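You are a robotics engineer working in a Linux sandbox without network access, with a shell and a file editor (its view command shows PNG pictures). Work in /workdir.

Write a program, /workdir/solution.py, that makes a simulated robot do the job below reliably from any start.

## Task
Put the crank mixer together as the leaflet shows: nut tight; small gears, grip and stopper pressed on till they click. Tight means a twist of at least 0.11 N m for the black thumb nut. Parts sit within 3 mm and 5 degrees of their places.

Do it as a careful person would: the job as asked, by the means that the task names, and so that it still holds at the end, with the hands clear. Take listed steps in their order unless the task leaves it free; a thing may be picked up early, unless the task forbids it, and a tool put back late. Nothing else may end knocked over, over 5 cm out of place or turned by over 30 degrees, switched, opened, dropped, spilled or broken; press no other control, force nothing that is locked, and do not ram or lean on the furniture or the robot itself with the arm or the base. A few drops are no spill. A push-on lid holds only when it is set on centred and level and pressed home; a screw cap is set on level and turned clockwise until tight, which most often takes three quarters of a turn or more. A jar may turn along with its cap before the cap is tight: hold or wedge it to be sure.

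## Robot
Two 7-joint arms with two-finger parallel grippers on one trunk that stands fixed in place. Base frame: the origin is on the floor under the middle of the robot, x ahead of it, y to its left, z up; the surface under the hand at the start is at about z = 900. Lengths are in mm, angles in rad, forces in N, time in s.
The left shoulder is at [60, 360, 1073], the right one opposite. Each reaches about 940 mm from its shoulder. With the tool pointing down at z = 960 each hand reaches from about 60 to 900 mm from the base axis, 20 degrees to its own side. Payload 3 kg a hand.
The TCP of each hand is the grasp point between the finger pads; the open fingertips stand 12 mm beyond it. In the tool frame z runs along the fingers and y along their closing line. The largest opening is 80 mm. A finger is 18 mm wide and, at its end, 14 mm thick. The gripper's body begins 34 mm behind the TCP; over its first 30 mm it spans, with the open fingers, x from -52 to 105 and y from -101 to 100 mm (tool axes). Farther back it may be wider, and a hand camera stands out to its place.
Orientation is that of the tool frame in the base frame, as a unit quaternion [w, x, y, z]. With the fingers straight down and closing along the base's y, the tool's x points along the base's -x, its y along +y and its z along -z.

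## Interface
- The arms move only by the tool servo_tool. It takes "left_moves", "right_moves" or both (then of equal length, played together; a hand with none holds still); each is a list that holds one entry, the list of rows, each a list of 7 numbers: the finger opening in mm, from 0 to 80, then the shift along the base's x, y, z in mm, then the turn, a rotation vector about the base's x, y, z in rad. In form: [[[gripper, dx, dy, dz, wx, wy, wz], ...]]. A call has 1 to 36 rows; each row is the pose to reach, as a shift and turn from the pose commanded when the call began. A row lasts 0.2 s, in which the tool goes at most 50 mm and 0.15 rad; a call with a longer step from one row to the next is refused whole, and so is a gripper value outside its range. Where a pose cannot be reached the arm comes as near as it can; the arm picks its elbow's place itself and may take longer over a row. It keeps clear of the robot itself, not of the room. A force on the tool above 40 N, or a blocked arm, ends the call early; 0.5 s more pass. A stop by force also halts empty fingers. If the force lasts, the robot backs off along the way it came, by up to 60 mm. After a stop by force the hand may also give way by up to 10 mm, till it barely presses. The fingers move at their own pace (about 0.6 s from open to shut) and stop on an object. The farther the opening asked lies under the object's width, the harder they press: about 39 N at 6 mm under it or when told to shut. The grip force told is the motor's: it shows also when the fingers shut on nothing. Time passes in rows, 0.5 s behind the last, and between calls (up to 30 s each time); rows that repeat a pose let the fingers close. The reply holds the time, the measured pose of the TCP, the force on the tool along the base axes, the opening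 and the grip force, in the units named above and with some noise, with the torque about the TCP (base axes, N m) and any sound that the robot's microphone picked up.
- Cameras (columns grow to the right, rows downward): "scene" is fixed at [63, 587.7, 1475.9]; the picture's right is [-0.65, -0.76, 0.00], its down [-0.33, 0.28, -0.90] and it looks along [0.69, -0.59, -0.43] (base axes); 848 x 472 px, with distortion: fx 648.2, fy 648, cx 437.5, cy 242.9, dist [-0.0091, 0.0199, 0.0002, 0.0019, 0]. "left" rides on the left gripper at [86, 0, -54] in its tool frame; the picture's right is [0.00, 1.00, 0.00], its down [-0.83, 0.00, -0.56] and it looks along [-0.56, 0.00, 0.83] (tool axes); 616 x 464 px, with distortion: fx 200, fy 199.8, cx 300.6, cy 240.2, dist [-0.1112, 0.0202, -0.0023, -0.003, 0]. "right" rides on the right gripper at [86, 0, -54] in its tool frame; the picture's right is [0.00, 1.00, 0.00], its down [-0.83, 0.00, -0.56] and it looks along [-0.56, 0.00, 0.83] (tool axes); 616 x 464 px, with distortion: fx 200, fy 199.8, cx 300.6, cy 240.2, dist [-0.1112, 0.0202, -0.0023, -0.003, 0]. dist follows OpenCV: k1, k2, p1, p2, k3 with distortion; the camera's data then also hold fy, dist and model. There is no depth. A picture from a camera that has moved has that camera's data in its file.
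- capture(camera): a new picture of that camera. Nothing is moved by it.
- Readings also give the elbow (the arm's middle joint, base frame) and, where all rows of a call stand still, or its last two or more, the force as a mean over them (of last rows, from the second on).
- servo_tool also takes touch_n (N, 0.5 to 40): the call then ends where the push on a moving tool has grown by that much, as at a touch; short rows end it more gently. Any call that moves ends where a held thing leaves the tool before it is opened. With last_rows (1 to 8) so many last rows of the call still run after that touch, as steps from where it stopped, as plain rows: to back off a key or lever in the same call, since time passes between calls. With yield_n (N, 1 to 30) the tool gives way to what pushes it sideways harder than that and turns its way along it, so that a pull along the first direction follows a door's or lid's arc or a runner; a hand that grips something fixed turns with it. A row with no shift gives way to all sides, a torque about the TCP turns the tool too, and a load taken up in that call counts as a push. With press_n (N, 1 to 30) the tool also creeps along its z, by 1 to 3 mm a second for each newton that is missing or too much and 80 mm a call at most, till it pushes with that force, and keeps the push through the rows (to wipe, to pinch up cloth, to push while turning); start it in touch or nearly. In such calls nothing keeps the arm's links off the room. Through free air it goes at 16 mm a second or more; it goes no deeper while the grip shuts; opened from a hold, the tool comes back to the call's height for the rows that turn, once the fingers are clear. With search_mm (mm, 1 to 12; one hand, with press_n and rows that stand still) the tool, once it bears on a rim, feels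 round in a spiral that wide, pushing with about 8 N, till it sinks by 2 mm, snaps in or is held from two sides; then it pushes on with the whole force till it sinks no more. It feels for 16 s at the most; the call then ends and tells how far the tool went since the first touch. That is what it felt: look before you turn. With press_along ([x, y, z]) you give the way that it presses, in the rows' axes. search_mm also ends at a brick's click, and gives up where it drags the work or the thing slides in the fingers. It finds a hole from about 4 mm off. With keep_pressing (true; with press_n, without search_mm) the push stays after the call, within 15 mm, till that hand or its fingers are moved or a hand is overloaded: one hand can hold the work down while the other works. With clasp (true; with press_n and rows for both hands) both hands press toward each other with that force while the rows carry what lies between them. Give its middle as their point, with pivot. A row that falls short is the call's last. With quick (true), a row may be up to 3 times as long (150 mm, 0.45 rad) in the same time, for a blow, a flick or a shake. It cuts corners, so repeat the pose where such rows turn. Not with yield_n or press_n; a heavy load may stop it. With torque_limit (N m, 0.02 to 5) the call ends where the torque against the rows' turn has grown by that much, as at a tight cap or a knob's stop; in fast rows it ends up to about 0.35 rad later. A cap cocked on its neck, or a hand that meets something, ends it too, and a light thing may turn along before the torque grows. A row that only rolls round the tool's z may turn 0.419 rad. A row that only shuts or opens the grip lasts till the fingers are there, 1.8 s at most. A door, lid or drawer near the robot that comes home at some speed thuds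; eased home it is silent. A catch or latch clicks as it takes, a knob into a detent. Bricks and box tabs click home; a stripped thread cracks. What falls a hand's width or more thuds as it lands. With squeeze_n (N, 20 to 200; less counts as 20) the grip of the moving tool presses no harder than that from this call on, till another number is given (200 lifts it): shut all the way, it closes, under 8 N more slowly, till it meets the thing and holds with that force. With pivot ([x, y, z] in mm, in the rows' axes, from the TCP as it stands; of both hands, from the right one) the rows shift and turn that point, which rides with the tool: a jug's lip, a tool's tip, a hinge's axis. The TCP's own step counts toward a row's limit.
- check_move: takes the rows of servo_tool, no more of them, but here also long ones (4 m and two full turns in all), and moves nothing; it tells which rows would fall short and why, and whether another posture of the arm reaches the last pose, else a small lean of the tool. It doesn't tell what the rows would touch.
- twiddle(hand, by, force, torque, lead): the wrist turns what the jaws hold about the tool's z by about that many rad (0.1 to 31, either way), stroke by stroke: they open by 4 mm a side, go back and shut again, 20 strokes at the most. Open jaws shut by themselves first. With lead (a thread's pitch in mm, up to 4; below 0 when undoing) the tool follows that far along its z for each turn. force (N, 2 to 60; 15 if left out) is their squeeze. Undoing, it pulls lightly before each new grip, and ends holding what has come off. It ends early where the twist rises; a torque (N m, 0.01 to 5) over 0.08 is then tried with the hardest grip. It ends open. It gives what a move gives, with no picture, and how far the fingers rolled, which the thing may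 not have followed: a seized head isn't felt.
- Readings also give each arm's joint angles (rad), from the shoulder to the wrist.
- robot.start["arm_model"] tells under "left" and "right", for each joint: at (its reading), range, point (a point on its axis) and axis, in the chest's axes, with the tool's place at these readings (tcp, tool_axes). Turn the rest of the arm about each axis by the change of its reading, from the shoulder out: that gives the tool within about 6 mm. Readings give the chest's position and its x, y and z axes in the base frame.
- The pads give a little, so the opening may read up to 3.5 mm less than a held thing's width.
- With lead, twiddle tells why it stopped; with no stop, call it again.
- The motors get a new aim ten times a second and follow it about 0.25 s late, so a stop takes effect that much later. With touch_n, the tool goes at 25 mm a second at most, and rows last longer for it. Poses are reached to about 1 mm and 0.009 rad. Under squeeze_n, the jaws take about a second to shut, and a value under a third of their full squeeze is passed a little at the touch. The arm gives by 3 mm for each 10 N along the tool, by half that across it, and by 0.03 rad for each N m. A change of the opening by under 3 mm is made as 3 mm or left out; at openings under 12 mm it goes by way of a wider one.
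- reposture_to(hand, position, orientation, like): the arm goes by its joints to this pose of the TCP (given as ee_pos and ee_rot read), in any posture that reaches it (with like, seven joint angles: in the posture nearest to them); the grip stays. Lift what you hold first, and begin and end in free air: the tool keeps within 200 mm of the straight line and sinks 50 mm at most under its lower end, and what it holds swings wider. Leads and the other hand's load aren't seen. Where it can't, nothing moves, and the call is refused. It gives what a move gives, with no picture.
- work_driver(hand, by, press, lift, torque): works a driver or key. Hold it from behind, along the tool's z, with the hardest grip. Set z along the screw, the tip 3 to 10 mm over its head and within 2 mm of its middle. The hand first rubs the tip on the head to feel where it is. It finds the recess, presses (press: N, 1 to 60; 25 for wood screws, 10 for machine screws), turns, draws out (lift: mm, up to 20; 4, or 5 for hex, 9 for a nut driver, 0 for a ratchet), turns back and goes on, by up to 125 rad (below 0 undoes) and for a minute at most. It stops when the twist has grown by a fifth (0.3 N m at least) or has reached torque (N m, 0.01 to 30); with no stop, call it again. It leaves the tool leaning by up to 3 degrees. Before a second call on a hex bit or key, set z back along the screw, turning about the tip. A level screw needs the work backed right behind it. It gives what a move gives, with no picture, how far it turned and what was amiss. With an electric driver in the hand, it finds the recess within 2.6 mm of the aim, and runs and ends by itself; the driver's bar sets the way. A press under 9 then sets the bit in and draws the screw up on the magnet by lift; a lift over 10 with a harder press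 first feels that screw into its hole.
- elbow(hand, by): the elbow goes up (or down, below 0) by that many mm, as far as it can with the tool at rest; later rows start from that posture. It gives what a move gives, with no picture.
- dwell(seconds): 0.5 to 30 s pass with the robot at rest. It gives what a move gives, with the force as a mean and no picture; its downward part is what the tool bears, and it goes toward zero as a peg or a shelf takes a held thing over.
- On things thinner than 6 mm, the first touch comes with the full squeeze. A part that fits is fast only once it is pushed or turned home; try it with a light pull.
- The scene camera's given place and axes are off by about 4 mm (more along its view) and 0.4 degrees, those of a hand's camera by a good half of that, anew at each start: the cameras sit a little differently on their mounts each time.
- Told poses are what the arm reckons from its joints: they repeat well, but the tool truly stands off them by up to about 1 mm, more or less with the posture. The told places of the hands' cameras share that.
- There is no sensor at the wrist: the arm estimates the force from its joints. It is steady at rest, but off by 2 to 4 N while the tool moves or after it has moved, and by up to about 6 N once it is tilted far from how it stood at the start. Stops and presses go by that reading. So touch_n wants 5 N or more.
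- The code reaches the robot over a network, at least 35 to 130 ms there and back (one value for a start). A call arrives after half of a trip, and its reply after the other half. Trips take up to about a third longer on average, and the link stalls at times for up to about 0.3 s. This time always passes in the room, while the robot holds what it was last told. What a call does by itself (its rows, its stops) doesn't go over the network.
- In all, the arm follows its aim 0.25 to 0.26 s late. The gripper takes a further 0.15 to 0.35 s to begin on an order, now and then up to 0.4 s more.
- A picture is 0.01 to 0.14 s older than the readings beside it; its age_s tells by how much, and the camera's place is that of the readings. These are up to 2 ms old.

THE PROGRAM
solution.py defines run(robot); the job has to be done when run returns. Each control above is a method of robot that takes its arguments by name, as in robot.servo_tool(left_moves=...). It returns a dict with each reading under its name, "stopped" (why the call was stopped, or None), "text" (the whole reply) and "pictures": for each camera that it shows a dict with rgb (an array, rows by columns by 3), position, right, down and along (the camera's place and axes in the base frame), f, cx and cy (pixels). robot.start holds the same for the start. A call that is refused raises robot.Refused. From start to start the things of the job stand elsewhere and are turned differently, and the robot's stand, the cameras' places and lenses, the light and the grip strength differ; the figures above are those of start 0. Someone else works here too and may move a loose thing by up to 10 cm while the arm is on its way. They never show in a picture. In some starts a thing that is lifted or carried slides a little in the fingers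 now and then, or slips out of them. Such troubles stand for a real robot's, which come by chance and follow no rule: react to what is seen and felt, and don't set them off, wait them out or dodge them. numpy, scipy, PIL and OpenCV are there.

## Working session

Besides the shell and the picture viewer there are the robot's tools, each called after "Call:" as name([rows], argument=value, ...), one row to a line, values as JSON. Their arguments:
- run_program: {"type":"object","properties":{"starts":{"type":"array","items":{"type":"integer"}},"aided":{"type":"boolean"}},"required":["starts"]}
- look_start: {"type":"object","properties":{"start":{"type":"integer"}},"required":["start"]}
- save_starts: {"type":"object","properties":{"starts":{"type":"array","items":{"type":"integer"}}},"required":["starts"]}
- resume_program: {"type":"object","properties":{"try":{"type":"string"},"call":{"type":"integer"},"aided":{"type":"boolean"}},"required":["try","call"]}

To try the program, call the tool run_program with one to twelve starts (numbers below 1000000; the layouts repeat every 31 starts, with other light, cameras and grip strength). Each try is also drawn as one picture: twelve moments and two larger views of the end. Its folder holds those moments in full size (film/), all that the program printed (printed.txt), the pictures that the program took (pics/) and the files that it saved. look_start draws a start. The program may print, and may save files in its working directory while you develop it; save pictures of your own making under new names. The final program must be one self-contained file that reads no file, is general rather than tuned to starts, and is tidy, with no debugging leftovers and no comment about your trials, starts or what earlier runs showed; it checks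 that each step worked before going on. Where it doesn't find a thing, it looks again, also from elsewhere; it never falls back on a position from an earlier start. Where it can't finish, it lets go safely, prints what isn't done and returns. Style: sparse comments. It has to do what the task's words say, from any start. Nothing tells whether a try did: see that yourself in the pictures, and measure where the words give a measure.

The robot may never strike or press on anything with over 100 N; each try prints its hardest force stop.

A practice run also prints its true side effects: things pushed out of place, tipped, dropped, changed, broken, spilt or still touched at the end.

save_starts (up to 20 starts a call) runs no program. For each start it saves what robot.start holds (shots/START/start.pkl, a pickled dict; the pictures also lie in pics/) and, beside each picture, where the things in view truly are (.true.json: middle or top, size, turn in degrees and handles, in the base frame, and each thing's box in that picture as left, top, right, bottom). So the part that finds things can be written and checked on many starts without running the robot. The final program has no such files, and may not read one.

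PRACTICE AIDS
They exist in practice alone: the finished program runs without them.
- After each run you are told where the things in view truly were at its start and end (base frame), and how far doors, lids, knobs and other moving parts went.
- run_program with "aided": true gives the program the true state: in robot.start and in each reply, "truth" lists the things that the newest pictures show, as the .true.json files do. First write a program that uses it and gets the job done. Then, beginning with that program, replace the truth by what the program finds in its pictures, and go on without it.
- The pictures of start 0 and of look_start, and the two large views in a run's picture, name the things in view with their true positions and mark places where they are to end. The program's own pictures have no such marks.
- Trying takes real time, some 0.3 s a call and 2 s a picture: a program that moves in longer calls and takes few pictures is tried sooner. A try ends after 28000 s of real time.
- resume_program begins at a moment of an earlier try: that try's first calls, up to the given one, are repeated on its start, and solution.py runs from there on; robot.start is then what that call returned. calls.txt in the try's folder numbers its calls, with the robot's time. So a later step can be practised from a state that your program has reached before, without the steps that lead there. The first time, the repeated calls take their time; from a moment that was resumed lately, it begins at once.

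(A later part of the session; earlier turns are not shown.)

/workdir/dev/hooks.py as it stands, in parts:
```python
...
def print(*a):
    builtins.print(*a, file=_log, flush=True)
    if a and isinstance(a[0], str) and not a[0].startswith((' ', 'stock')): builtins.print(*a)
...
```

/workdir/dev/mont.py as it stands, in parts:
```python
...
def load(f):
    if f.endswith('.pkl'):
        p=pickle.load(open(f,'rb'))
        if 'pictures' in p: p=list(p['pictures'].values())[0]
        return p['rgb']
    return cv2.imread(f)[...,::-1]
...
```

```bash
cd /workdir && sed -n '/plan nut/,$p' runs/017_start11/log.txt | cut -c1-190 | grep -v "check jar\|stroke" | head -75; echo; sed -n '/stroke 0.0/,$p' runs/017_start10/log.txt | cut -c1-190 | grep -v "check jar\|hold\| part " | head -40
```

```text
 t257 right plan nut [ 614.3  -330.26  980.9     1.57    0.  ]
   #48 part nut L0.79 q0.64 err [-0.1  0.3  0.9]
   #49 part nut L0.84 q0.68 err [-0.3  0.3  0.9]
   #51 hold q0.54 steady q0.52  err [-1.   0.1  1.1]
   #51 track lid L0.94 q0.59 err [ 0.2 -0.2  0.9] yaw -0.5
   aim off [ 0.6 -0.4] stance [ 660.28  -60.44 1125.22    1.57   -0.  ]
 t273 right lower dz -0.0 F-0.1 w21.0
 t363 right tighten [0.29, 0.27, 0.23, 0.03] dz -9.6 F16.8 w21.0
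   #52 track lid L0.88 q0.60 err [-0.2 -0.1  0.9] yaw 0.7
   #53 track lid L0.89 q0.63 err [-0.2 -0.3  0.9] yaw 0.4
   #53 fitted nut L0.00 q0.63 err [-0.1 -0.5  0.4]
 t370 right plan grip [ 753.85 -330.48  993.9     2.36    0.  ]
   #54 part grip L0.90 q0.53 err [-0.6  0.2  0.9]
   #55 part grip L0.96 q0.60 err [-0.5  0.3  0.9]
   t381.9 ! heard: thud stopped in row 7 (right hand): the held thing left the tool; the commanded pose is now the measured one
grip: it slipped out of the fingers
stock top 964.9 bias 0.8 missing [] cpu 20: jar err [-0.6 -1.1  0.9] yaw -5.1; beater err [-2.1 -1.   0.9] yaw -0.1; beater err [ 0.8 -1.2  0.9] yaw -4.1
 t402 right plan grip [ 753.27 -329.45  993.9     0.79    0.  ]
   #61 part grip L0.82 q0.56 err [-0.8  1.4  0.9]
   #62 part grip L0.89 q0.60 err [-1.2  1.1  0.9]
   #64 hold q0.53 steady q0.56  err [-1.8 -0.3  0.8]
   #64 track lid L0.92 q0.62 err [-0.4 -0.2  0.9] yaw -0.3
   #64 crank crank L0.00 q0.47 err [0.1 0.2 0.9] yaw 0.7
   aim off [ 0.2 -0.3] stance [ 656.13 -113.46 1138.79    0.79    0.  ]
 t438 right lower dz 13.3 F0.1 w20.8
 t441 right lower dz 0.6 F1.8 w20.8
 t447 right top dz 2.7 F2.4 w0.0
   t448.4 ! heard: snap
 t448 right press 20 dz 0.6 F19.6 w0.0
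   #65 track lid L0.92 q0.63 err [-0.3 -0.3  0.9] yaw -0.1
   #65 crank crank L0.00 q0.34 err [1.4 0.8 0.9] yaw 3.3
   #65 fitted grip L0.00 q0.64 err [ 0.6  0.4 -0.1]
 t449 right plan stopper [ 684.17 -395.08  987.9     2.88    0.  ]
   #66 part stopper L0.86 q0.48 err [0.  0.4 0.9]
   #67 part stopper L0.88 q0.52 err [0.4 0.3 0.9]
   t464.6 ! stopped in row 7 (right hand): the held thing left the tool; the commanded pose is now the measured one
stopper: it slipped out of the fingers
stock top 964.9 bias 0.8 missing [] cpu 22: jar err [-0.6 -1.3  0.9] yaw -5.3; beater err [-2.  -1.2  0.9] yaw -0.3; beater err [ 0.9 -1.5  0.9] yaw -5.3; grip err [ 2.2 -0.3 -0.1]
 t484 right plan stopper [ 682.57 -395.38  987.9     2.88    0.  ]
   #73 part stopper L0.87 q0.49 err [ 0.  -0.1  0.9]
   #74 part stopper L0.88 q0.51 err [-0.   0.2  0.9]
   #76 hold q0.34 steady q0.39  err [-0.2  0.7  0.7]
   #76 track lid L0.92 q0.62 err [-0.6  0.1  0.9] yaw 0.1
   #77 hold q0.34 steady q0.22 loose q0.26 [-4.   0.1  0.3] pitch -15.8  err [-0.1 -0.6  0.9]
   #77 track lid L0.93 q0.56 err [ 0.3 -0.3  0.9] yaw 0.5
   aim off [0.1 0.2] stance [ 614.92  -57.11 1091.93    2.88   -0.  ]
 t530 right lower dz 0.5 F0.7 w19.8
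 t537 right top dz 1.5 F2.0 w0.0
 t538 right press 20 dz 1.2 F20.2 w0.0
   t540.2 ! heard: snap
 t540 right press 30 dz 0.4 F32.5 w0.0
   #78 track lid L0.94 q0.61 err [-0.2  0.4  0.9] yaw 0.2
   #78 fitted stopper L0.59 q0.57 err [ 0.3 -0.5  0.9]
   #79 track lid L0.94 q0.67 err [-0.6 -1.   0.9] yaw -0.6
   #79 crank crank L0.00 q0.37 err [-0.4 -0.   0.9] yaw 1.2
 t547 right square lid -4.8 crank 3.9
Stopped: the stopper is out of reach. Not fitted: none

 t335 right stroke 0.0 dz -7.4 F5.0 w21.0
 t350 right tighten [0.35, 0.23, 0.13, 0.23] dz -10.3 F18.6 w21.0
   #52 track lid L0.90 q0.67 err [-0.7  0.4  0.2] yaw 0.8
   #53 track lid L0.92 q0.68 err [-1.   0.5  0.2] yaw 0.2
   #53 fitted nut L0.00 q0.68 err [-0.6  0.2 -0.3]
 t357 right plan grip [ 753.41 -279.46  993.2     2.36    0.  ]
   #57 track lid L0.90 q0.64 err [-1.1  0.4  0.2] yaw 2.0
   #57 crank crank L0.00 q0.40 err [0.2 0.9 0.2] yaw 0.8
   aim off [ 0.1 -0. ] stance [ 658.01  -64.43 1138.08    2.36    0.  ]
 t375 right lower dz 0.6 F1.0 w20.8
 t381 right top dz 2.3 F1.0 w0.0
   t382.6 ! heard: snap
 t383 right press 20 dz 0.5 F19.5 w0.0
   #58 track lid L0.88 q0.66 err [-0.9  0.6  0.2] yaw 0.5
   #58 crank crank L0.00 q0.38 err [ 2.  -1.2  0.2] yaw -3.5
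   #58 fitted grip L0.00 q0.64 err [ 0.8 -0.2 -0.8]
 t384 right plan stopper [ 684.13 -344.65  989.32    3.14   -0.3 ]
   #62 track lid L0.94 q0.69 err [-0.4  0.4  0.2] yaw -0.1
   #63 track lid L0.89 q0.68 err [-0.5  0.5  0.2] yaw -0.2
   aim off [-0.2  0.2] stance [ 615.97   -8.94 1093.46    3.14   -0.3 ]
 t404 right lower dz 0.2 F1.7 w19.8
 t412 right top dz 1.6 F1.6 w0.0
 t414 right press 20 dz 1.2 F20.2 w0.0
   t415.3 ! heard: snap
 t415 right press 30 dz 0.3 F30.7 w0.0
   #64 track lid L0.95 q0.65 err [-0.7  0.2  0.2] yaw 0.3
   #64 fitted stopper L0.66 q0.54 err [ 0.  -0.6  0.2]
   #65 track lid L0.96 q0.70 err [-0.8 -0.2  0.2] yaw -0.7
   #65 crank crank L0.00 q0.39 err [-0.8 -0.7  0.2] yaw 1.6
 t422 right square lid -3.1 crank 2.8
   #66 track lid L0.96 q0.69 err [-0.5  0.3  0.2] yaw -0.4
   #66 crank crank L0.00 q0.39 err [-0.3 -0.6  0.2] yaw 2.4
 t433 right square lid -0.7 crank 2.6
   #67 track lid L0.95 q0.68 err [-0.7  0.3  0.2] yaw -0.3
   #67 crank crank L0.00 q0.38 err [-0.8 -0.   0.2] yaw 1.8
 t444 right square lid -0.6 crank 1.0
The mixer is assembled.
```

```bash
cd /workdir && grep -n "twiddle" -r dev/*.py runs/*/calls.txt | cut -c1-200 | head; for r in 008 009 010 011 012 013; do echo "== $r"; grep -i -n "twid\|roll\|twist\|nut" runs/${r}_start0/printed.txt | cut -c1-260 | head -14; done
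```

```text
dev/aided.py:147:        rep = robot.twiddle(hand=a.name, by=20, force=15, torque=0.16, lead=1.25); a.read(rep); a.info('twiddle'); print(rep['right_moment'], rep['right_ee_rot'])
runs/011_start0/calls.txt:155:155 263.1 s twiddle
runs/011_start0/calls.txt:157:157 324.7 s twiddle
runs/011_start0/calls.txt:159:159 359.0 s twiddle
== 008
== 009
== 010
16:    s.rep = rep; s.p = np.array(rep[s.name + '_ee_pos'], float); s.R = Rot.from_quat(np.roll(rep[s.name + '_ee_rot'], -1)).as_matrix()
== 011
27:nut down: t200.6 (692.6,0.1,tip 138.6) F[-1.3 -0.6  1.6] g21.0 TOUCH
28:twiddle: t263.1 (692.9,-0.3,tip 135.7) F[-0.4 -0.1  0. ] g34.4 fingers rolled: 18.5 strokes: 7
30:[('mixer jar', ([693.0, 0.0, 1010.0], 0.0, 0, [0.0, 92.0])), ('white crank', ([691.0, -24.0, 1091.0], -5.0, 1, [114.0, 140.0])), ('black thumb nut', ([693.0, 0.0, 1103.0], 20.0, 0, [131.0, 147.0]))]
31:twiddle: t324.7 (692.5,0.6,tip 133.8) F[-0.1  0.2  0.4] g34.4 fingers rolled: 15.708 strokes: 6
33:[('mixer jar', ([693.0, 0.0, 1010.0], 0.0, 0, [0.0, 92.0])), ('white crank', ([690.0, -24.0, 1091.0], -6.0, 1, [114.0, 140.0])), ('black thumb nut', ([693.0, 0.0, 1100.0], 201.0, 0, [128.0, 144.0]))]
34:twiddle: t359.0 (692.1,0.5,tip 133.0) F[-0.7  0.5  0.4] g34.0 fingers rolled: 3.77 strokes: 4 stopped: the twist at the wrist rose to the torque asked for
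36:[('mixer jar', ([692.0, 0.0, 1010.0], -8.0, 0, [0.0, 92.0])), ('white crank', ([687.0, -24.0, 1091.0], -12.0, 1, [114.0, 140.0])), ('black thumb nut', ([692.0, 0.0, 1100.0], -12.0, 0, [128.0, 144.0]))]
37:  -> nut ([692.0, 0.0, 1100.0], -12.0, 0, [128.0, 144.0])
== 012
3:    [('r jar', ([693.0, 0.0, 1010.0], 0.0, 0, [0.0, 92.0])), ('crank', ([693.0, -25.0, 1091.0], 1.0, 1, [114.0, 140.0])), ('b nut', ([693.0, 0.0, 1107.0], 139.0, 0, [135.0, 151.0]))]
5:    [('r jar', ([693.0, 0.0, 1010.0], 0.0, 0, [0.0, 92.0])), ('crank', ([693.0, -26.0, 1091.0], 0.0, 1, [114.0, 140.0])), ('b nut', ([693.0, -1.0, 1106.0], 195.0, 0, [134.0, 150.0]))]
8:    [('r jar', ([693.0, 0.0, 1010.0], 0.0, 0, [0.0, 92.0])), ('crank', ([693.0, -25.0, 1091.0], -1.0, 1, [114.0, 140.0])), ('b nut', ([694.0, -1.0, 1105.0], 251.0, 0, [133.0, 149.0]))]
11:    [('r jar', ([693.0, 0.0, 1010.0], 0.0, 0, [0.0, 92.0])), ('crank', ([693.0, -25.0, 1091.0], 0.0, 1, [114.0, 140.0])), ('b nut', ([693.0, 0.0, 1105.0], 179.0, 0, [133.0, 149.0]))]
17:    [('r jar', ([693.0, 0.0, 1010.0], 0.0, 0, [0.0, 92.0])), ('crank', ([693.0, -25.0, 1091.0], 0.0, 1, [114.0, 140.0])), ('b nut', ([693.0, 0.0, 1105.0], 172.0, 0, [133.0, 149.0]))]
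21:    [('r jar', ([693.0, 0.0, 1010.0], 0.0, 0, [0.0, 92.0])), ('crank', ([693.0, -25.0, 1091.0], 0.0, 1, [114.0, 140.0])), ('b nut', ([693.0, 0.0, 1105.0], 165.0, 0, [133.0, 149.0]))]
25:    [('r jar', ([693.0, 0.0, 1010.0], 0.0, 0, [0.0, 92.0])), ('crank', ([693.0, -25.0, 1091.0], 0.0, 1, [114.0, 140.0])), ('b nut', ([693.0, 0.0, 1105.0], 158.0, 0, [133.0, 149.0]))]
29:    [('r jar', ([693.0, 0.0, 1010.0], 0.0, 0, [0.0, 92.0])), ('crank', ([693.0, -25.0, 1091.0], 0.0, 1, [114.0, 140.0])), ('b nut', ([693.0, 0.0, 1105.0], 151.0, 0, [133.0, 149.0]))]
== 013
12:    [('r jar', ([693.0, 0.0, 1010.0], 0.0, 0, [0.0, 92.0])), ('d lid', ([693.0, 1.0, 1076.0], -5.0, 0, [85.0, 139.0])), ('crank', ([691.0, -24.0, 1091.0], -5.0, 1, [114.0, 140.0])), ('b nut', ([693.0, 1.0, 1100.0], -10.0, 0, [128.0, 144.0]))]
18:    [('r jar', ([693.0, 0.0, 1010.0], 0.0, 0, [0.0, 92.0])), ('d lid', ([693.0, 1.0, 1076.0], -5.0, 0, [85.0, 139.0])), ('crank', ([691.0, -24.0, 1091.0], -5.0, 1, [114.0, 140.0])), ('b nut', ([693.0, 1.0, 1100.0], -56.0, 0, [128.0, 144.0]))]
23:    [('r jar', ([693.0, 0.0, 1010.0], 0.0, 0, [0.0, 92.0])), ('d lid', ([693.0, 1.0, 1076.0], -5.0, 0, [85.0, 139.0])), ('crank', ([691.0, -24.0, 1091.0], -5.0, 1, [114.0, 140.0])), ('b nut', ([693.0, 1.0, 1100.0], 259.0, 0, [128.0, 144.0]))]
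25:    [('r jar', ([693.0, 0.0, 1010.0], 0.0, 0, [0.0, 92.0])), ('d lid', ([693.0, 1.0, 1076.0], -5.0, 0, [85.0, 139.0])), ('crank', ([691.0, -24.0, 1091.0], -5.0, 1, [114.0, 140.0])), ('b nut', ([693.0, 1.0, 1100.0], 247.0, 0, [128.0, 144.0]))]
29:    [('r jar', ([693.0, 0.0, 1010.0], 0.0, 0, [0.0, 92.0])), ('d lid', ([693.0, 1.0, 1076.0], -5.0, 0, [85.0, 139.0])), ('crank', ([691.0, -24.0, 1091.0], -5.0, 1, [114.0, 140.0])), ('b nut', ([693.0, 1.0, 1100.0], 213.0, 0, [128.0, 144.0]))]
34:    [('r jar', ([693.0, 0.0, 1010.0], 0.0, 0, [0.0, 92.0])), ('d lid', ([693.0, 1.0, 1076.0], -5.0, 0, [85.0, 139.0])), ('crank', ([691.0, -24.0, 1091.0], -5.0, 1, [114.0, 140.0])), ('b nut', ([693.0, 1.0, 1100.0], 167.0, 0, [128.0, 144.0]))]
37:    [('r jar', ([693.0, 0.0, 1010.0], 0.0, 0, [0.0, 92.0])), ('d lid', ([693.0, 1.0, 1076.0], -5.0, 0, [85.0, 139.0])), ('crank', ([691.0, -24.0, 1091.0], -5.0, 1, [114.0, 140.0])), ('b nut', ([693.0, 1.0, 1100.0], 145.0, 0, [128.0, 144.0]))]
40:    [('r jar', ([693.0, 0.0, 1010.0], 0.0, 0, [0.0, 92.0])), ('d lid', ([693.0, 1.0, 1076.0], -5.0, 0, [85.0, 139.0])), ('crank', ([691.0, -24.0, 1091.0], -5.0, 1, [114.0, 140.0])), ('b nut', ([693.0, 1.0, 1100.0], 135.0, 0, [128.0, 144.0]))]
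42:    [('r jar', ([693.0, 0.0, 1010.0], 0.0, 0, [0.0, 92.0])), ('d lid', ([693.0, 1.0, 1076.0], -6.0, 0, [85.0, 139.0])), ('crank', ([690.0, -24.0, 1091.0], -6.0, 1, [114.0, 140.0])), ('b nut', ([693.0, 1.0, 1100.0], 133.0, 0, [128.0, 144.0]))]
46:    [('r jar', ([693.0, 0.0, 1010.0], 0.0, 0, [0.0, 92.0])), ('d lid', ([693.0, 1.0, 1076.0], -6.0, 0, [85.0, 139.0])), ('crank', ([690.0, -24.0, 1091.0], -6.0, 1, [114.0, 140.0])), ('b nut', ([693.0, 1.0, 1100.0], 134.0, 0, [128.0, 144.0]))]
56:    [('r jar', ([693.0, 0.0, 1010.0], 0.0, 0, [0.0, 92.0])), ('d lid', ([693.0, 1.0, 1076.0], -6.0, 0, [85.0, 139.0])), ('crank', ([691.0, -24.0, 1091.0], -5.0, 2, [113.0, 141.0])), ('b nut', ([693.0, 1.0, 1100.0], 134.0, 0, [128.0, 144.0])), (' grip', ([68
58:    [('r jar', ([693.0, 0.0, 1010.0], 0.0, 0, [0.0, 92.0])), ('d lid', ([693.0, 1.0, 1076.0], -6.0, 0, [85.0, 139.0])), ('crank', ([693.0, -24.0, 1091.0], -2.0, 2, [113.0, 141.0])), ('b nut', ([693.0, 1.0, 1100.0], 134.0, 0, [128.0, 144.0])), (' grip', ([69
60:    [('r jar', ([693.0, 0.0, 1010.0], 0.0, 0, [0.0, 92.0])), ('d lid', ([693.0, 1.0, 1076.0], -6.0, 0, [85.0, 139.0])), ('crank', ([691.0, -24.0, 1091.0], -3.0, 2, [113.0, 141.0])), ('b nut', ([693.0, 1.0, 1100.0], 134.0, 0, [128.0, 144.0])), (' grip', ([69
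71:[('mixer jar', ([693.0, 0.0, 1010.0], 0.0, 0, [0.0, 92.0])), ('wire beater', ([694.0, 27.0, 1023.0], -1.0, 1, [9.0, 109.0])), ('wire beater', ([692.0, -26.0, 1023.0], 0.0, 1, [9.0, 109.0])), ('geared lid', ([693.0, 1.0, 1076.0], -5.0, 0, [85.0, 139.0])), ('
```

View /workdir/runs/017_start7/film.png

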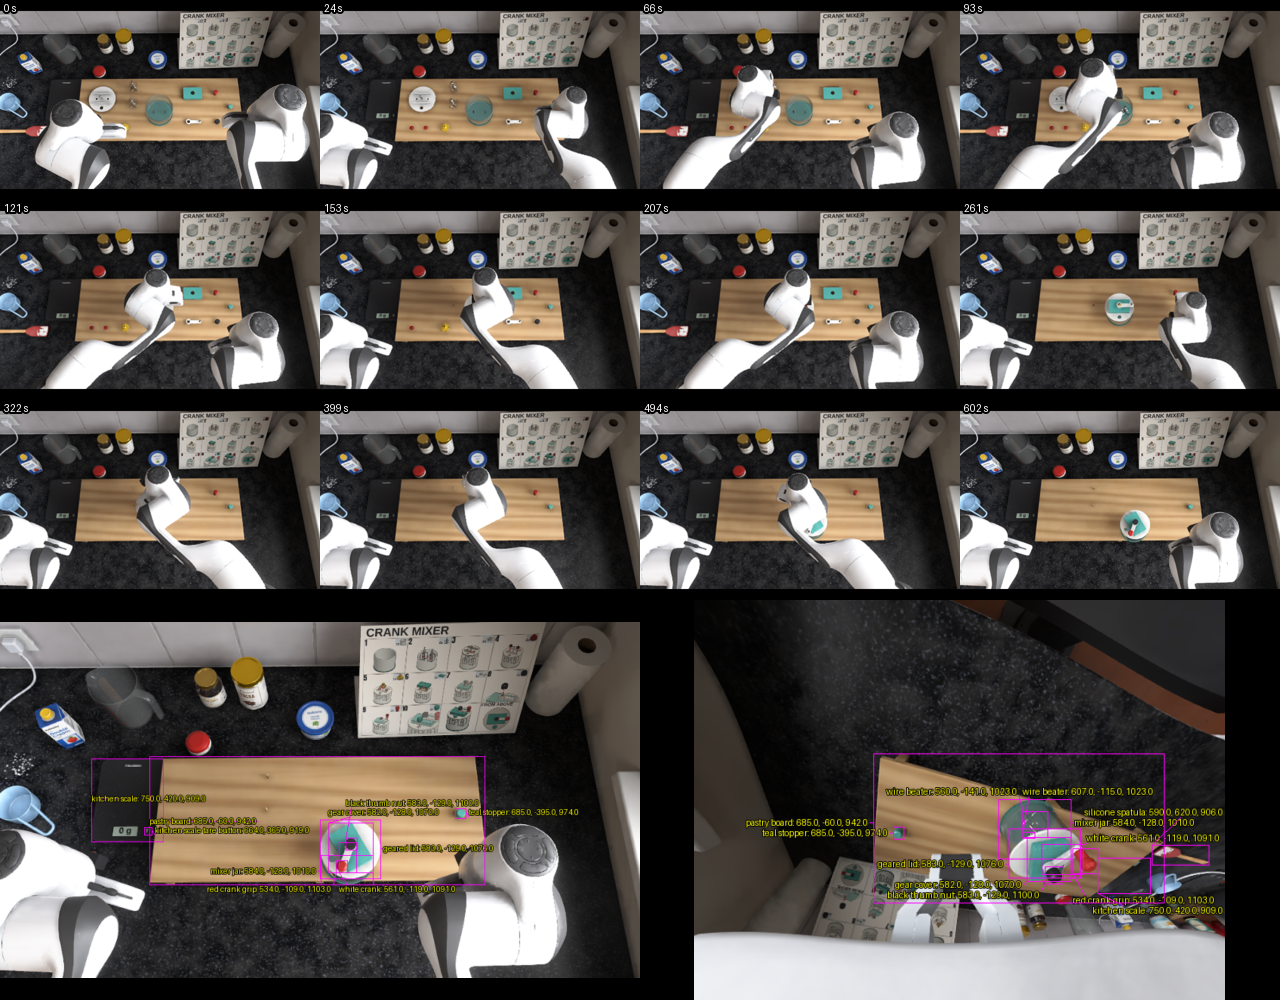

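```bash
cd /workdir && grep -v "^    \[" runs/012_start0/printed.txt | cut -c1-220 | head -30; echo; grep -v "^    \[" runs/013_start0/printed.txt | cut -c1-220 | head -36; grep tighten runs/017_start9/log.txt
```

```text
hover: t202.1 (693.0,0.3,tip 142.6) F[-0.9 -0.1 -0.1] g21.0
down: t203.7 (693.4,-0.2,tip 138.6) F[-1.9 -0.4  3.9] g21.0
stroke 0 yaw -1.30 M[0.03, -0.05, 0.08]: t208.1 (693.0,-0.6,tip 137.5) F[-0.1  0.3  4.3] g21.0
  regrip M[0.22, -0.26, 0.12]: t214.5 (693.1,0.7,tip 137.8) F[-1.  -1.2 -0.4] g21.0
stroke 1 yaw -1.30 M[0.06, -0.05, 0.19]: t218.7 (693.4,0.6,tip 136.9) F[-0.3 -0.3  5.1] g21.0
  regrip M[0.07, -0.01, 0.05]: t225.6 (693.4,0.1,tip 137.3) F[-0.7 -0.6  0.5] g20.9
stroke 2 yaw 2.74 M[0.06, -0.11, 0.06]: t227.4 (693.4,-0.1,tip 137.0) F[-0.7 -0.7  0.6] g20.9 stopped in row 4 (right hand): the torque grew by the amount asked; the commanded pose is now the measured one
  press 15: t229.2 (693.3,-0.1,tip 137.0) F[ 0.7 -0.8 14.7] g20.9
[-0.05, 0.0, 0.05]
more yaw 2.696 M[-0.08, 0.08, -0.03]: t230.2 (693.3,-0.1,tip 136.9) F[ 0.6 -0.7 15.2] g20.9
more yaw 2.655 M[0.13, -0.03, 0.08]: t231.2 (693.3,-0.1,tip 136.9) F[-0.2 -1.8 15.5] g20.9
more yaw 2.615 M[-0.07, -0.01, 0.12]: t232.4 (693.3,-0.1,tip 136.9) F[-0.7  0.  15.4] g20.9
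more yaw 2.576 M[0.13, 0.02, 0.05]: t233.4 (693.3,-0.1,tip 136.9) F[-0.8  0.4 15.6] g20.9
more yaw 2.537 M[0.11, -0.11, 0.14]: t234.3 (693.4,-0.1,tip 136.8) F[-0.4 -0.2 13.2] g20.9
more yaw 2.492 M[-0.06, -0.12, 0.2]: t235.3 (693.3,-0.2,tip 136.8) F[-0.3 -0.2 15.2] g20.9
more yaw 2.456 M[0.08, 0.1, 0.11]: t236.3 (693.3,-0.2,tip 136.8) F[-1.  -0.5 16.2] g20.9
more yaw 2.411 M[0.13, 0.05, 0.02]: t237.2 (693.3,-0.1,tip 136.8) F[-0.5 -0.6 15.8] g20.9
more yaw 2.379 M[0.02, 0.0, 0.01]: t238.2 (693.3,-0.2,tip 136.8) F[-0.6 -0.2 13.7] g20.9
more yaw 2.333 M[0.02, -0.06, 0.0]: t239.2 (693.3,-0.2,tip 136.8) F[-2.8 -0.8 14.9] g20.9
more yaw 2.298 M[0.12, 0.07, 0.07]: t240.2 (693.3,-0.1,tip 136.8) F[-1.1 -0.1 14.7] g20.9
more yaw 2.257 M[-0.03, 0.12, 0.01]: t241.1 (693.1,-0.3,tip 136.6) F[-1.   0.9 14.8] g20.9

dwell 0.5 [-0.03, 0.11, 0.02]
dwell 1.5 [-0.04, 0.14, -0.01]
dwell 2.5 [-0.04, 0.1, -0.01]
dwell 0.5 [-0.03, 0.11, 0.0]
dwell 1.5 [-0.05, 0.14, 0.01]
dwell 2.5 [-0.03, 0.11, 0.0]
stroke 15.92 M[0.11, -0.2, 0.09]: t257.4 (693.2,-0.2,tip 136.1) F[-1.6 -0.1  4.4] g20.9
stroke 21.22 M[0.01, -0.23, 0.17]: t267.9 (693.3,0.5,tip 135.3) F[-1.2  0.7  2.6] g20.7
stroke 26.52 M[0.01, 0.09, 0.07]: t278.2 (692.6,-0.1,tip 134.6) F[ 0.2 -1.6  5.8] g20.7
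stroke 31.82 M[0.14, -0.14, -0.02]: t288.9 (692.8,0.0,tip 133.4) F[-1.9 -1.   3.6] g20.7
stroke 34.02 M[0.13, -0.15, -0.08]: t297.4 (693.3,0.1,tip 133.5) F[-1.1 -1.2  3.7] g20.9
  press 20: t303.8 (692.6,0.8,tip 133.4) F[-1.1 -2.1 19.2] g21.0
turn 34.22 yaw -2.486 M[0.09, -0.04, -0.05]: t305.8 (692.6,0.8,tip 133.3) F[-1.4 -1.1 19. ] g21.0
turn 34.42 yaw -2.690 M[0.22, 0.1, 0.1]: t307.7 (692.6,0.8,tip 133.2) F[-1.7 -2.5 20. ] g21.0
turn 34.62 yaw -2.887 M[0.12, -0.04, -0.09]: t309.8 (692.7,0.9,tip 133.1) F[-1.4 -2.1 19.5] g21.0
turn 34.82 yaw -3.090 M[-0.11, 0.01, 0.02]: t311.7 (692.6,1.0,tip 133.0) F[-2.8 -1.5 20.3] g21.0
turn 35.02 yaw 2.997 M[-0.05, 0.09, 0.04]: t313.7 (692.7,1.0,tip 133.0) F[-2.3 -1.5 19.9] g21.0
turn 35.22 yaw 2.798 M[-0.09, -0.21, 0.02]: t315.7 (692.9,0.8,tip 132.9) F[-2.4 -0.4 20.4] g21.0
turn 35.42 yaw 2.595 M[0.02, -0.03, 0.1]: t317.6 (692.8,0.8,tip 132.9) F[ 0.6  0.2 18.6] g21.0
turn 35.62 yaw 2.399 M[0.06, -0.06, 0.04]: t319.6 (692.8,0.8,tip 132.8) F[-0.3  0.  19.5] g21.0
turn 35.82 yaw 2.199 M[0.0, -0.01, 0.18]: t321.6 (692.8,0.9,tip 132.6) F[-0.1  0.5 20.8] g21.0
turn 36.02 yaw 2.000 M[-0.08, -0.02, 0.09]: t323.6 (692.9,0.8,tip 132.6) F[ 0.5  1.3 20. ] g21.0
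turn 36.22 yaw 1.799 M[0.03, 0.05, 0.06]: t325.6 (692.8,0.8,tip 132.5) F[ 1.4  1.3 19.6] g21.0
turn 36.42 yaw 1.599 M[-0.1, -0.29, 0.11]: t327.5 (692.9,0.8,tip 132.4) F[-0.2  0.8 19.5] g21.0
turn 36.62 yaw 1.397 M[0.01, -0.32, 0.11]: t329.5 (692.9,0.9,tip 132.2) F[-0.3  1.7 20.3] g21.0
turn 36.82 yaw 1.197 M[-0.04, -0.16, 0.03]: t331.5 (692.9,0.8,tip 132.1) F[ 0.9  2.  19.8] g21.0
turn 37.02 yaw 0.994 M[0.25, 0.0, 0.05]: t333.4 (692.9,0.8,tip 132.1) F[ 0.8  0.3 19.9] g21.0
turn 37.22 yaw 0.797 M[0.1, -0.03, 0.1]: t335.4 (692.9,0.8,tip 132.0) F[-2.7 -1.2 19.1] g21.0
turn 37.42 yaw 0.599 M[0.09, -0.18, 0.09]: t337.4 (693.0,0.7,tip 131.9) F[-2.6 -1.  19.7] g21.0
turn 37.62 yaw 0.403 M[0.01, -0.11, 0.17]: t339.3 (693.0,0.7,tip 131.8) F[-2.2 -1.7 20.9] g21.0
turn 37.82 yaw 0.198 M[0.05, -0.04, 0.01]: t341.3 (692.8,0.6,tip 130.1) F[-3.3 -2.6 20.3] g20.8
turn 38.02 yaw -0.004 M[-0.04, -0.13, 0.12]: t343.3 (692.8,1.0,tip 129.3) F[-2.1 -0.6 20.7] g20.7
turn 38.22 yaw -0.190 M[0.05, -0.03, 0.31]: t345.3 (693.3,0.7,tip 128.6) F[ 1.8 -0.6 20. ] g21.0
dwell [0.05, -0.04, 0.29]
dwell [0.05, -0.04, 0.23]
dwell [0.05, -0.06, 0.25]
 t361 right tighten [0.21, 0.17, 0.29, 0.1] dz -11.0 F17.2 w21.1
```

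```bash
cd /workdir && awk '$2>335 && $2<362' runs/017_start7/calls.txt; python3 - <<'E'
import pickle,glob
for r in sorted(glob.glob('runs/017*')):
    d=pickle.load(open(glob.glob(r+'/p051*')[0],'rb')); print(r,[k for k in d if k not in('pictures','truth','things')][:30] if r.endswith('7') else '', d.get('right_grip_force'))
E
```

```text
202 337.6 s servo_tool
203 339.0 s servo_tool
204 342.2 s servo_tool
205 342.9 s servo_tool
206 344.1 s servo_tool
207 346.3 s servo_tool
208 347.7 s servo_tool
209 349.6 s servo_tool
210 350.3 s servo_tool
211 351.5 s servo_tool
212 353.0 s servo_tool
213 357.0 s servo_tool
214 358.3 s servo_tool
215 359.7 s servo_tool
216 361.0 s servo_tool
217 361.8 s servo_tool
runs/017_start10  None
runs/017_start11  None
runs/017_start7 ['stopped', 'text', 'taken', 'hand', 'mount', 'top', 'load'] None
runs/017_start9  None
```

```bash
cd /workdir && cat > dev/exp_head.py <<'E'
import numpy as np
R=None
def show(tag,rep):
    print(f"{tag}: t{rep['clock']:.0f} p{rep['right_ee_pos']} F{rep['right_wrist_force']} Mz {rep['right_moment'][2]} w{rep['right_gripper_width']} g{rep['right_grip_force']} j7 {rep['right_joint angles'][6]}", (rep['stopped'] or '')[:70], [l[:80] for l in rep['text'].split('\n') if 'heard' in l or 'rolled' in l] or '')
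    return rep
def mv(rows,w=0,**k): return R.servo_tool(right_moves=[[[w,*map(float,r)] for r in rows]],**k)
def roll(by,rate=.41,rest=0,w=0,**k):
    n=int(abs(by)/rate)+1; return mv([[0,0,0,0,0,by*min(i+1,n)/n] for i in range(n+rest)],w,**k)
Z=[0]*6
def truth():
    T=R.capture(camera='right')['truth']
    print('     ',' '.join(f"{t['name'].split()[-1]} {t['centre'][0]:.0f},{t['centre'][1]:.0f} {t['yaw']+90:.0f}" + (f" z{t['centre'][2]:.0f}" if 'nut' in t['name'] else '') for t in T if t['name'] in('mixer jar','geared lid','white crank','black thumb nut')))
E
cat dev/exp_head.py - > solution.py <<'E'
def run(robot):
    global R; R=robot
    show('start',robot.start); truth()
    show('open',mv([Z],34)); show('back',roll(2.3,w=34)); mv([[0,0,1.8,0,0,0]],34)
    show('shut',mv([Z],0,squeeze_n=36)); truth()
    show('press',mv([Z]*5,press_n=18,press_along=[0,0,-1]))
    for i in range(9):
        show(f'roll{i}',roll(-.35,rate=.1,rest=3,press_n=18)); truth()
E
```

```text
(no output)
```

Call:
resume_program(try="017_start7", call=207, aided=true)

```text
start 7: the program ran to its end; ended at 370 s after 25 calls; force stops 0; side effects: mixer crank is still touched; mixer nut is still touched; picture: runs/018_start7/film.png
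truly, at the start (base frame, mm): mixer jar middle [660.0, -60.0, 1010.0], turned -90.0 degrees; wire beater middle [785.0, 65.0, 1013.0], turned -90.0 degrees; wire beater middle [700.0, 65.0, 1013.0], turned -90.0 degrees; geared lid middle [730.0, 215.0, 991.0], turned -90.0 degrees; large yellow gear middle [590.0, 100.0, 979.0], turned -90.0 degrees; gear cover middle [755.0, -220.0, 973.0], turned -90.0 degrees; white crank middle [615.0, -219.0, 976.0], turned -90.0 degrees; small red gear middle [590.0, 255.0, 970.0], turned -90.0 degrees; small red gear middle [590.0, 190.0, 970.0], turned -90.0 degrees; black thumb nut middle [615.0, -330.0, 972.0], turned -90.0 degrees; red crank grip middle [755.0, -330.0, 980.0], turned -90.0 degrees; teal stopper middle [685.0, -395.0, 974.0], turned -90.0 degrees; pastry board middle [685.0, -60.0, 942.0], turned -90.0 degrees; kitchen scale tare button middle [664.0, 365.0, 919.0], slid to -0.0 (shut 0.0, open 2.0)
truly, at the end (base frame, mm): mixer jar middle [673.0, -48.0, 1010.0], turned -103.0 degrees; wire beater middle [680.0, -22.0, 1023.0], turned 167.0 degrees; wire beater middle [667.0, -74.0, 1023.0], turned -103.0 degrees; geared lid middle [674.0, -48.0, 1076.0], turned -106.0 degrees; large yellow gear middle [674.0, -47.0, 1076.0], turned -106.0 degrees; gear cover middle [675.0, -47.0, 1069.0], turned -106.0 degrees; white crank middle [667.0, -71.0, 1091.0], turned -107.0 degrees; small red gear middle [681.0, -22.0, 1068.0], turned -103.0 degrees; small red gear middle [667.0, -74.0, 1068.0], turned -103.0 degrees; black thumb nut middle [674.0, -48.0, 1100.0], turned -106.0 degrees; red crank grip middle [755.0, -330.0, 980.0], turned -90.0 degrees; teal stopper middle [685.0, -395.0, 974.0],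 turned -90.0 degrees; pastry board middle [685.0, -60.0, 942.0], turned -90.0 degrees; lid middle [960.0, -50.0, 944.0], turned -82.0 degrees; kitchen scale tare button middle [664.0, 365.0, 919.0], slid to -0.0 (shut 0.0, open 2.0); cream cheese tub middle [960.0, -50.0, 923.0], turned -82.0 degrees
truly, parts that move: kitchen scale tare button slides from 0 (shut) to 2 (open) mm: -0 at the start, -0 to -0 on the way, -0 at the end; dial turns from 0 (shut) to 355 (open) degrees: 0 at the start, 0 to 0 on the way, 0 at the end
start: t346 p[660.8, -61.7, 1108.6] F[-0.3, 2.1, 4.0] Mz -0.14 w21.1 g34.6 j7 -0.887  
      jar 660,-61 0 lid 661,-62 -1 crank 660,-87 0 nut 661,-62 54 z1100
open: t348 p[660.8, -61.7, 1108.6] F[-0.2, -0.5, -0.6] Mz -0.03 w34.0 g0.0 j7 -0.885  
back: t350 p[660.4, -62.6, 1105.7] F[0.3, 0.1, 0.1] Mz -0.04 w34.0 g0.0 j7 -3.131  
shut: t352 p[660.5, -62.2, 1107.7] F[0.1, 1.0, -1.0] Mz -0.2 w20.8 g34.9 j7 -3.122  
      jar 660,-61 0 lid 661,-62 -1 crank 660,-87 0 nut 661,-62 54 z1100
press: t353 p[660.6, -62.1, 1107.3] F[-1.9, -1.4, 16.8] Mz -0.19 w20.8 g34.4 j7 -3.122  
roll0: t355 p[660.6, -62.1, 1106.5] F[-1.3, 1.3, 17.6] Mz 0.0 w20.8 g34.9 j7 -2.787  
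      jar 660,-61 0 lid 661,-62 -1 crank 660,-87 0 nut 661,-62 32 z1100
roll1: t357 p[660.6, -62.0, 1106.3] F[-1.9, -0.6, 17.2] Mz 0.02 w20.8 g34.5 j7 -2.447  
      jar 660,-61 0 lid 661,-62 -1 crank 660,-87 0 nut 661,-62 11 z1100
roll2: t359 p[660.9, -62.1, 1105.1] F[-2.1, -1.4, 17.6] Mz 0.13 w21.1 g35.5 j7 -2.108  
      jar 660,-61 0 lid 661,-62 -1 crank 660,-87 0 nut 661,-62 -2 z1100
roll3: t361 p[661.7, -62.9, 1103.2] F[0.3, 0.9, 17.4] Mz 0.07 w20.8 g34.5 j7 -1.777  
      jar 660,-61 -1 lid 661,-62 -1 crank 660,-87 -1 nut 661,-62 -2 z1100
roll4: t363 p[662.0, -64.2, 1103.3] F[-0.7, -3.2, 17.8] Mz 0.15 w21.3 g34.6 j7 -1.436  
      jar 660,-61 -1 lid 661,-61 -6 crank 657,-86 -7 nut 661,-61 -7 z1100
roll5: t365 p[661.0, -65.6, 1102.9] F[-3.7, -6.1, 18.0] Mz 0.31 w20.8 g35.3 j7 -1.101  
      jar 660,-60 -2 lid 661,-59 -8 crank 656,-83 -10 nut 661,-59 -9 z1100
roll6: t367 p[659.6, -62.2, 1103.1] F[-5.0, -3.6, 17.4] Mz 0.02 w20.8 g35.3 j7 -0.756  
      jar 662,-54 -8 lid 662,-53 -14 crank 655,-77 -16 nut 662,-53 -14 z1100
roll7: t369 p[657.5, -61.9, 1103.3] F[-11.5, -3.0, 19.4] Mz -0.04 w17.8 g34.9 j7 -0.415  
      jar 665,-51 -12 lid 666,-50 -17 crank 656,-73 -23 nut 666,-50 -18 z1100
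roll8: t370 p[660.8, -62.9, 1103.0] F[-1.5, 0.7, 0.8] Mz -0.1 w0.0 g27.5 j7 -0.298 stopped in row 3 (right hand): the held thing left the tool; the comma 
      jar 673,-48 -13 lid 674,-48 -16 crank 667,-71 -17 nut 674,-48 -16 z1100
```

```bash
cd /workdir && cat dev/exp_head.py - > solution.py <<'E'
def run(robot):
    global R; R=robot
    mv([Z],34); roll(2.3,w=34); mv([[0,0,1.8,0,0,0]],34)
    show('shut',mv([Z],0)); truth()
    show('press',mv([Z]*4,press_n=7,press_along=[0,0,-1]))
    show('roll',roll(-.7,rate=.1,rest=1,press_n=7))
    for i in range(12):
        show(f'roll{i}',roll(-.08,rate=.1,rest=1,press_n=7))
        if i%2: truth()
    mv([Z],34); mv([[0,0,3,0,0,0]],34)
    for i in range(2):
        show('twiddle',robot.twiddle(hand='right',by=0.6,force=40,torque=0.15,lead=1.25)); truth()
E
```

```text
(no output)
```

Call:
resume_program(try="017_start7", call=207, aided=true)

```text
start 7: the program ran to its end; ended at 393 s after 31 calls; force stops 0; side effects: none; picture: runs/019_start7/film.png
truly, at the start (base frame, mm): mixer jar middle [660.0, -60.0, 1010.0], turned -90.0 degrees; wire beater middle [785.0, 65.0, 1013.0], turned -90.0 degrees; wire beater middle [700.0, 65.0, 1013.0], turned -90.0 degrees; geared lid middle [730.0, 215.0, 991.0], turned -90.0 degrees; large yellow gear middle [590.0, 100.0, 979.0], turned -90.0 degrees; gear cover middle [755.0, -220.0, 973.0], turned -90.0 degrees; white crank middle [615.0, -219.0, 976.0], turned -90.0 degrees; small red gear middle [590.0, 255.0, 970.0], turned -90.0 degrees; small red gear middle [590.0, 190.0, 970.0], turned -90.0 degrees; black thumb nut middle [615.0, -330.0, 972.0], turned -90.0 degrees; red crank grip middle [755.0, -330.0, 980.0], turned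 -90.0 degrees; teal stopper middle [685.0, -395.0, 974.0], turned -90.0 degrees; pastry board middle [685.0, -60.0, 942.0], turned -90.0 degrees; kitchen scale tare button middle [664.0, 365.0, 919.0], slid to -0.0 (shut 0.0, open 2.0)
truly, at the end (base frame, mm): mixer jar middle [661.0, -63.0, 1010.0], turned -113.0 degrees; wire beater middle [672.0, -38.0, 1023.0], turned 156.0 degrees; wire beater middle [650.0, -87.0, 1023.0], turned -115.0 degrees; geared lid middle [661.0, -62.0, 1076.0], turned -116.0 degrees; gear cover middle [661.0, -63.0, 1070.0], turned -115.0 degrees; white crank middle [650.0, -85.0, 1091.0], turned -115.0 degrees; black thumb nut middle [661.0, -62.0, 1100.0], turned -116.0 degrees; red crank grip middle [755.0, -330.0, 980.0], turned -90.0 degrees; teal stopper middle [685.0, -395.0, 974.0], turned -90.0 degrees; pastry board middle [685.0, -60.0, 942.0], turned -90.0 degrees; kitchen scale tare button middle [664.0, 365.0, 919.0], slid to -0.0 (shut 0.0, open 2.0); lid middle [960.0, -50.0, 944.0], turned -82.0 degrees; cream cheese tub middle [960.0, -50.0, 923.0], turned -82.0 degrees; silicone spatula middle [590.0, 620.0, 906.0], turned -90.0 degrees; kitchen scale middle [750.0, 420.0, 909.0], turned -90.0 degrees; dial middle [890.0, 250.0, 948.0], turned to 0.0 degrees (shut 0.0, open 355.0)
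truly, parts that move: kitchen scale tare button slides from 0 (shut) to 2 (open) mm: -0 at the start, -0 to -0 on the way, -0 at the end; dial turns from 0 (shut) to 355 (open) degrees: 0 at the start, 0 to 0 on the way, 0 at the end
shut: t351 p[660.7, -61.8, 1107.1] F[-0.2, 1.0, 0.1] Mz -0.12 w20.8 g34.8 j7 -3.121  
      jar 660,-61 0 lid 661,-62 -1 crank 660,-87 0 nut 661,-62 54 z1100
press: t353 p[660.7, -61.8, 1107.1] F[-0.7, -0.3, 6.8] Mz -0.12 w20.8 g35.0 j7 -3.121  
roll: t355 p[660.6, -61.7, 1106.9] F[0.2, 1.0, 6.5] Mz 0.07 w20.8 g35.1 j7 -2.449  
roll0: t356 p[660.9, -61.8, 1106.9] F[-0.3, 0.4, 7.8] Mz 0.01 w20.8 g35.5 j7 -2.372  
roll1: t357 p[660.9, -61.8, 1106.9] F[1.1, 3.0, 8.4] Mz 0.12 w20.8 g34.7 j7 -2.299  
      jar 660,-61 0 lid 661,-62 -1 crank 660,-87 -1 nut 661,-62 5 z1100
roll2: t358 p[661.0, -61.7, 1106.9] F[0.8, 3.0, 6.6] Mz 0.15 w20.8 g35.0 j7 -2.217  
roll3: t359 p[661.0, -61.6, 1106.9] F[0.8, 2.0, 6.8] Mz 0.21 w20.8 g35.2 j7 -2.145  
      jar 660,-61 -1 lid 661,-62 -3 crank 660,-87 -2 nut 661,-62 -4 z1100
roll4: t360 p[660.7, -61.5, 1106.7] F[-0.8, 2.1, 7.1] Mz 0.22 w20.8 g35.0 j7 -2.068  
roll5: t361 p[660.6, -61.6, 1106.4] F[0.2, 2.8, 7.0] Mz 0.1 w21.1 g35.0 j7 -1.986  
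      jar 660,-61 -1 lid 661,-62 -7 crank 658,-87 -6 nut 661,-62 -7 z1100
roll6: t362 p[660.5, -61.7, 1106.2] F[-0.5, 1.5, 5.9] Mz 0.1 w21.1 g34.5 j7 -1.911  
roll7: t363 p[660.8, -62.0, 1105.9] F[-0.6, 2.7, 6.8] Mz 0.03 w21.0 g35.3 j7 -1.826  
      jar 660,-61 -1 lid 661,-62 -7 crank 658,-87 -6 nut 661,-62 -7 z1100
roll8: t364 p[660.8, -62.2, 1105.7] F[2.1, 1.2, 6.4] Mz 0.07 w20.8 g34.9 j7 -1.747  
roll9: t365 p[661.0, -62.3, 1105.2] F[-0.5, 0.7, 6.6] Mz 0.11 w20.8 g34.9 j7 -1.674  
      jar 660,-61 -1 lid 660,-62 -7 crank 658,-86 -6 nut 660,-62 -7 z1100
roll10: t366 p[661.0, -62.2, 1105.0] F[0.0, 2.2, 7.2] Mz 0.17 w20.8 g35.5 j7 -1.607  
roll11: t367 p[661.3, -62.9, 1105.0] F[0.7, 0.7, 7.1] Mz 0.2 w20.8 g34.6 j7 -1.522  
      jar 661,-62 -6 lid 661,-62 -13 crank 656,-87 -11 nut 661,-62 -13 z1100
twiddle: t381 p[660.4, -61.1, 1104.4] F[-0.9, -0.4, -0.3] Mz -0.11 w33.9 g0.0 j7 -1.429 the twist at the wrist rose to the torque asked for ['fingers rolled: 0.035']
      jar 661,-63 -15 lid 661,-61 -17 crank 653,-85 -17 nut 661,-61 -18 z1100
twiddle: t393 p[660.8, -61.0, 1104.5] F[0.0, 0.8, -0.7] Mz -0.04 w32.9 g0.1 j7 -1.311 the twist at the wrist rose to the torque asked for ['fingers rolled: 0.035']
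      jar 661,-63 -23 lid 661,-62 -26 crank 650,-85 -25 nut 661,-62 -26 z1100
```

```bash
cd /workdir && cat dev/exp_head.py - > solution.py <<'E'
def series(tag,n,step,w,**k):
    M=[]
    for i in range(n):
        rep=roll(step,w=w,**k); M.append(rep['right_moment'][2])
    print(tag,f'mean {np.mean(M):.3f} sd {np.std(M):.3f}',[int(round(100*m)) for m in M],rep['right_ee_pos'],rep['right_gripper_width'])
    return rep
def regrip(rep,by):
    rep=mv([Z],34); roll(by,w=34); mv([[0,0,1108-rep['right_ee_pos'][2],0,0,0]],34); return mv([Z],0)
def run(robot):
    global R; R=robot
    mv([Z],34); roll(2.3,w=34); mv([[0,0,1.8,0,0,0]],34)
    series('open',24,-.03,34); roll(.72,w=34)
    mv([Z],0)
    series('free',24,-.03,0); roll(-.45); truth()
    rep=series('nopress',24,-.03,0); truth()
    regrip(rep,1.5); mv([Z]*4,press_n=5,press_along=[0,0,-1]); roll(-.05,press_n=5)
    rep=series('press5',20,-.03,0,press_n=5); truth()
    regrip(rep,.65); mv([Z]*4,press_n=10,press_along=[0,0,-1]); roll(-.05,press_n=10)
    rep=series('press10',16,-.03,0,press_n=10); truth()
    mv([Z],34)
    series('open',16,-.03,34)
E
```

```text
(no output)
```

Call:
resume_program(try="017_start7", call=207, aided=true)

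```text
start 7: the program ran to its end; ended at 461 s after 147 calls; force stops 0; side effects: mixer crank is still touched; picture: runs/020_start7/film.png
truly, at the start (base frame, mm): mixer jar middle [660.0, -60.0, 1010.0], turned -90.0 degrees; wire beater middle [785.0, 65.0, 1013.0], turned -90.0 degrees; wire beater middle [700.0, 65.0, 1013.0], turned -90.0 degrees; geared lid middle [730.0, 215.0, 991.0], turned -90.0 degrees; large yellow gear middle [590.0, 100.0, 979.0], turned -90.0 degrees; gear cover middle [755.0, -220.0, 973.0], turned -90.0 degrees; white crank middle [615.0, -219.0, 976.0], turned -90.0 degrees; small red gear middle [590.0, 255.0, 970.0], turned -90.0 degrees; small red gear middle [590.0, 190.0, 970.0], turned -90.0 degrees; black thumb nut middle [615.0, -330.0, 972.0], turned -90.0 degrees; red crank grip middle [755.0, -330.0, 980.0], turned -90.0 degrees; teal stopper middle [685.0, -395.0, 974.0], turned -90.0 degrees; pastry board middle [685.0, -60.0, 942.0], turned -90.0 degrees; kitchen scale tare button middle [664.0, 365.0, 919.0], slid to -0.0 (shut 0.0, open 2.0)
truly, at the end (base frame, mm): mixer jar middle [661.0, -62.0, 1010.0], turned -137.0 degrees; wire beater middle [681.0, -45.0, 1023.0], turned 131.0 degrees; wire beater middle [641.0, -80.0, 1023.0], turned -139.0 degrees; geared lid middle [661.0, -62.0, 1076.0], turned -142.0 degrees; gear cover middle [661.0, -62.0, 1069.0], turned -143.0 degrees; white crank middle [637.0, -69.0, 1091.0], turned -165.0 degrees; black thumb nut middle [661.0, -62.0, 1100.0], turned -143.0 degrees; red crank grip middle [755.0, -330.0, 980.0], turned -90.0 degrees; teal stopper middle [685.0, -395.0, 974.0], turned -90.0 degrees; pastry board middle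 [685.0, -60.0, 942.0], turned -90.0 degrees; lid middle [960.0, -50.0, 944.0], turned -82.0 degrees; kitchen scale tare button middle [664.0, 365.0, 919.0], slid to -0.0 (shut 0.0, open 2.0); cream cheese tub middle [960.0, -50.0, 923.0], turned -82.0 degrees; silicone spatula middle [590.0, 620.0, 906.0], turned -90.0 degrees; kitchen scale middle [750.0, 420.0, 909.0], turned -90.0 degrees; dial middle [890.0, 250.0, 948.0], turned to 0.0 degrees (shut 0.0, open 355.0)
truly, parts that move: kitchen scale tare button slides from 0 (shut) to 2 (open) mm: -0 at the start, -0 to -0 on the way, -0 at the end; dial turns from 0 (shut) to 355 (open) degrees: 0 at the start, 0 to 0 on the way, 0 at the end
open mean -0.094 sd 0.062 [-1, -2, -13, -8, -15, -3, -7, -20, -4, -9, -13, -2, -2, -14, -19, -9, -9, 2, -19, -12, -12, -9, -7, -18] [661.0, -62.4, 1107.0] 34.0
free mean -0.063 sd 0.058 [0, -9, -9, -11, -7, -18, -5, -2, -2, 5, 3, -9, -15, -14, -12, -7, -10, -6, -6, -9, -7, -4, -2, 5] [660.5, -61.7, 1107.5] 20.8
      jar 661,-63 -9 lid 661,-63 -16 crank 654,-87 -15 nut 661,-63 -13 z1100
nopress mean 0.113 sd 0.060 [15, 11, 1, 11, 19, 15, 14, 9, 12, 10, 13, 19, 6, -2, 18, 10, 8, 6, 8, 4, 15, 25, 9, 16] [660.7, -62.6, 1107.5] 20.8
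      jar 661,-63 -46 lid 661,-63 -53 crank 641,-78 -52 nut 661,-63 -54 z1100
press5 mean 0.101 sd 0.082 [12, 0, 10, 4, -1, -3, -6, 4, 15, 16, 20, 15, 23, 17, 19, 11, 16, 19, 7, 5] [660.9, -62.5, 1106.2] 21.1
      jar 661,-63 -47 lid 661,-63 -53 crank 641,-77 -53 nut 661,-63 -54 z1100
press10 mean 0.122 sd 0.105 [17, 25, 2, 4, 0, -2, -2, 6, 1, 12, 24, 19, 23, 25, 15, 27] [661.1, -62.0, 1103.9] 21.1
      jar 661,-62 -47 lid 661,-62 -53 crank 641,-77 -53 nut 661,-62 -54 z1100
open mean -0.079 sd 0.049 [-10, -12, 1, -8, -7, -11, -8, -16, 0, -14, -12, -10, -2, -4, -11, -2] [661.2, -62.9, 1100.0] 34.4
```

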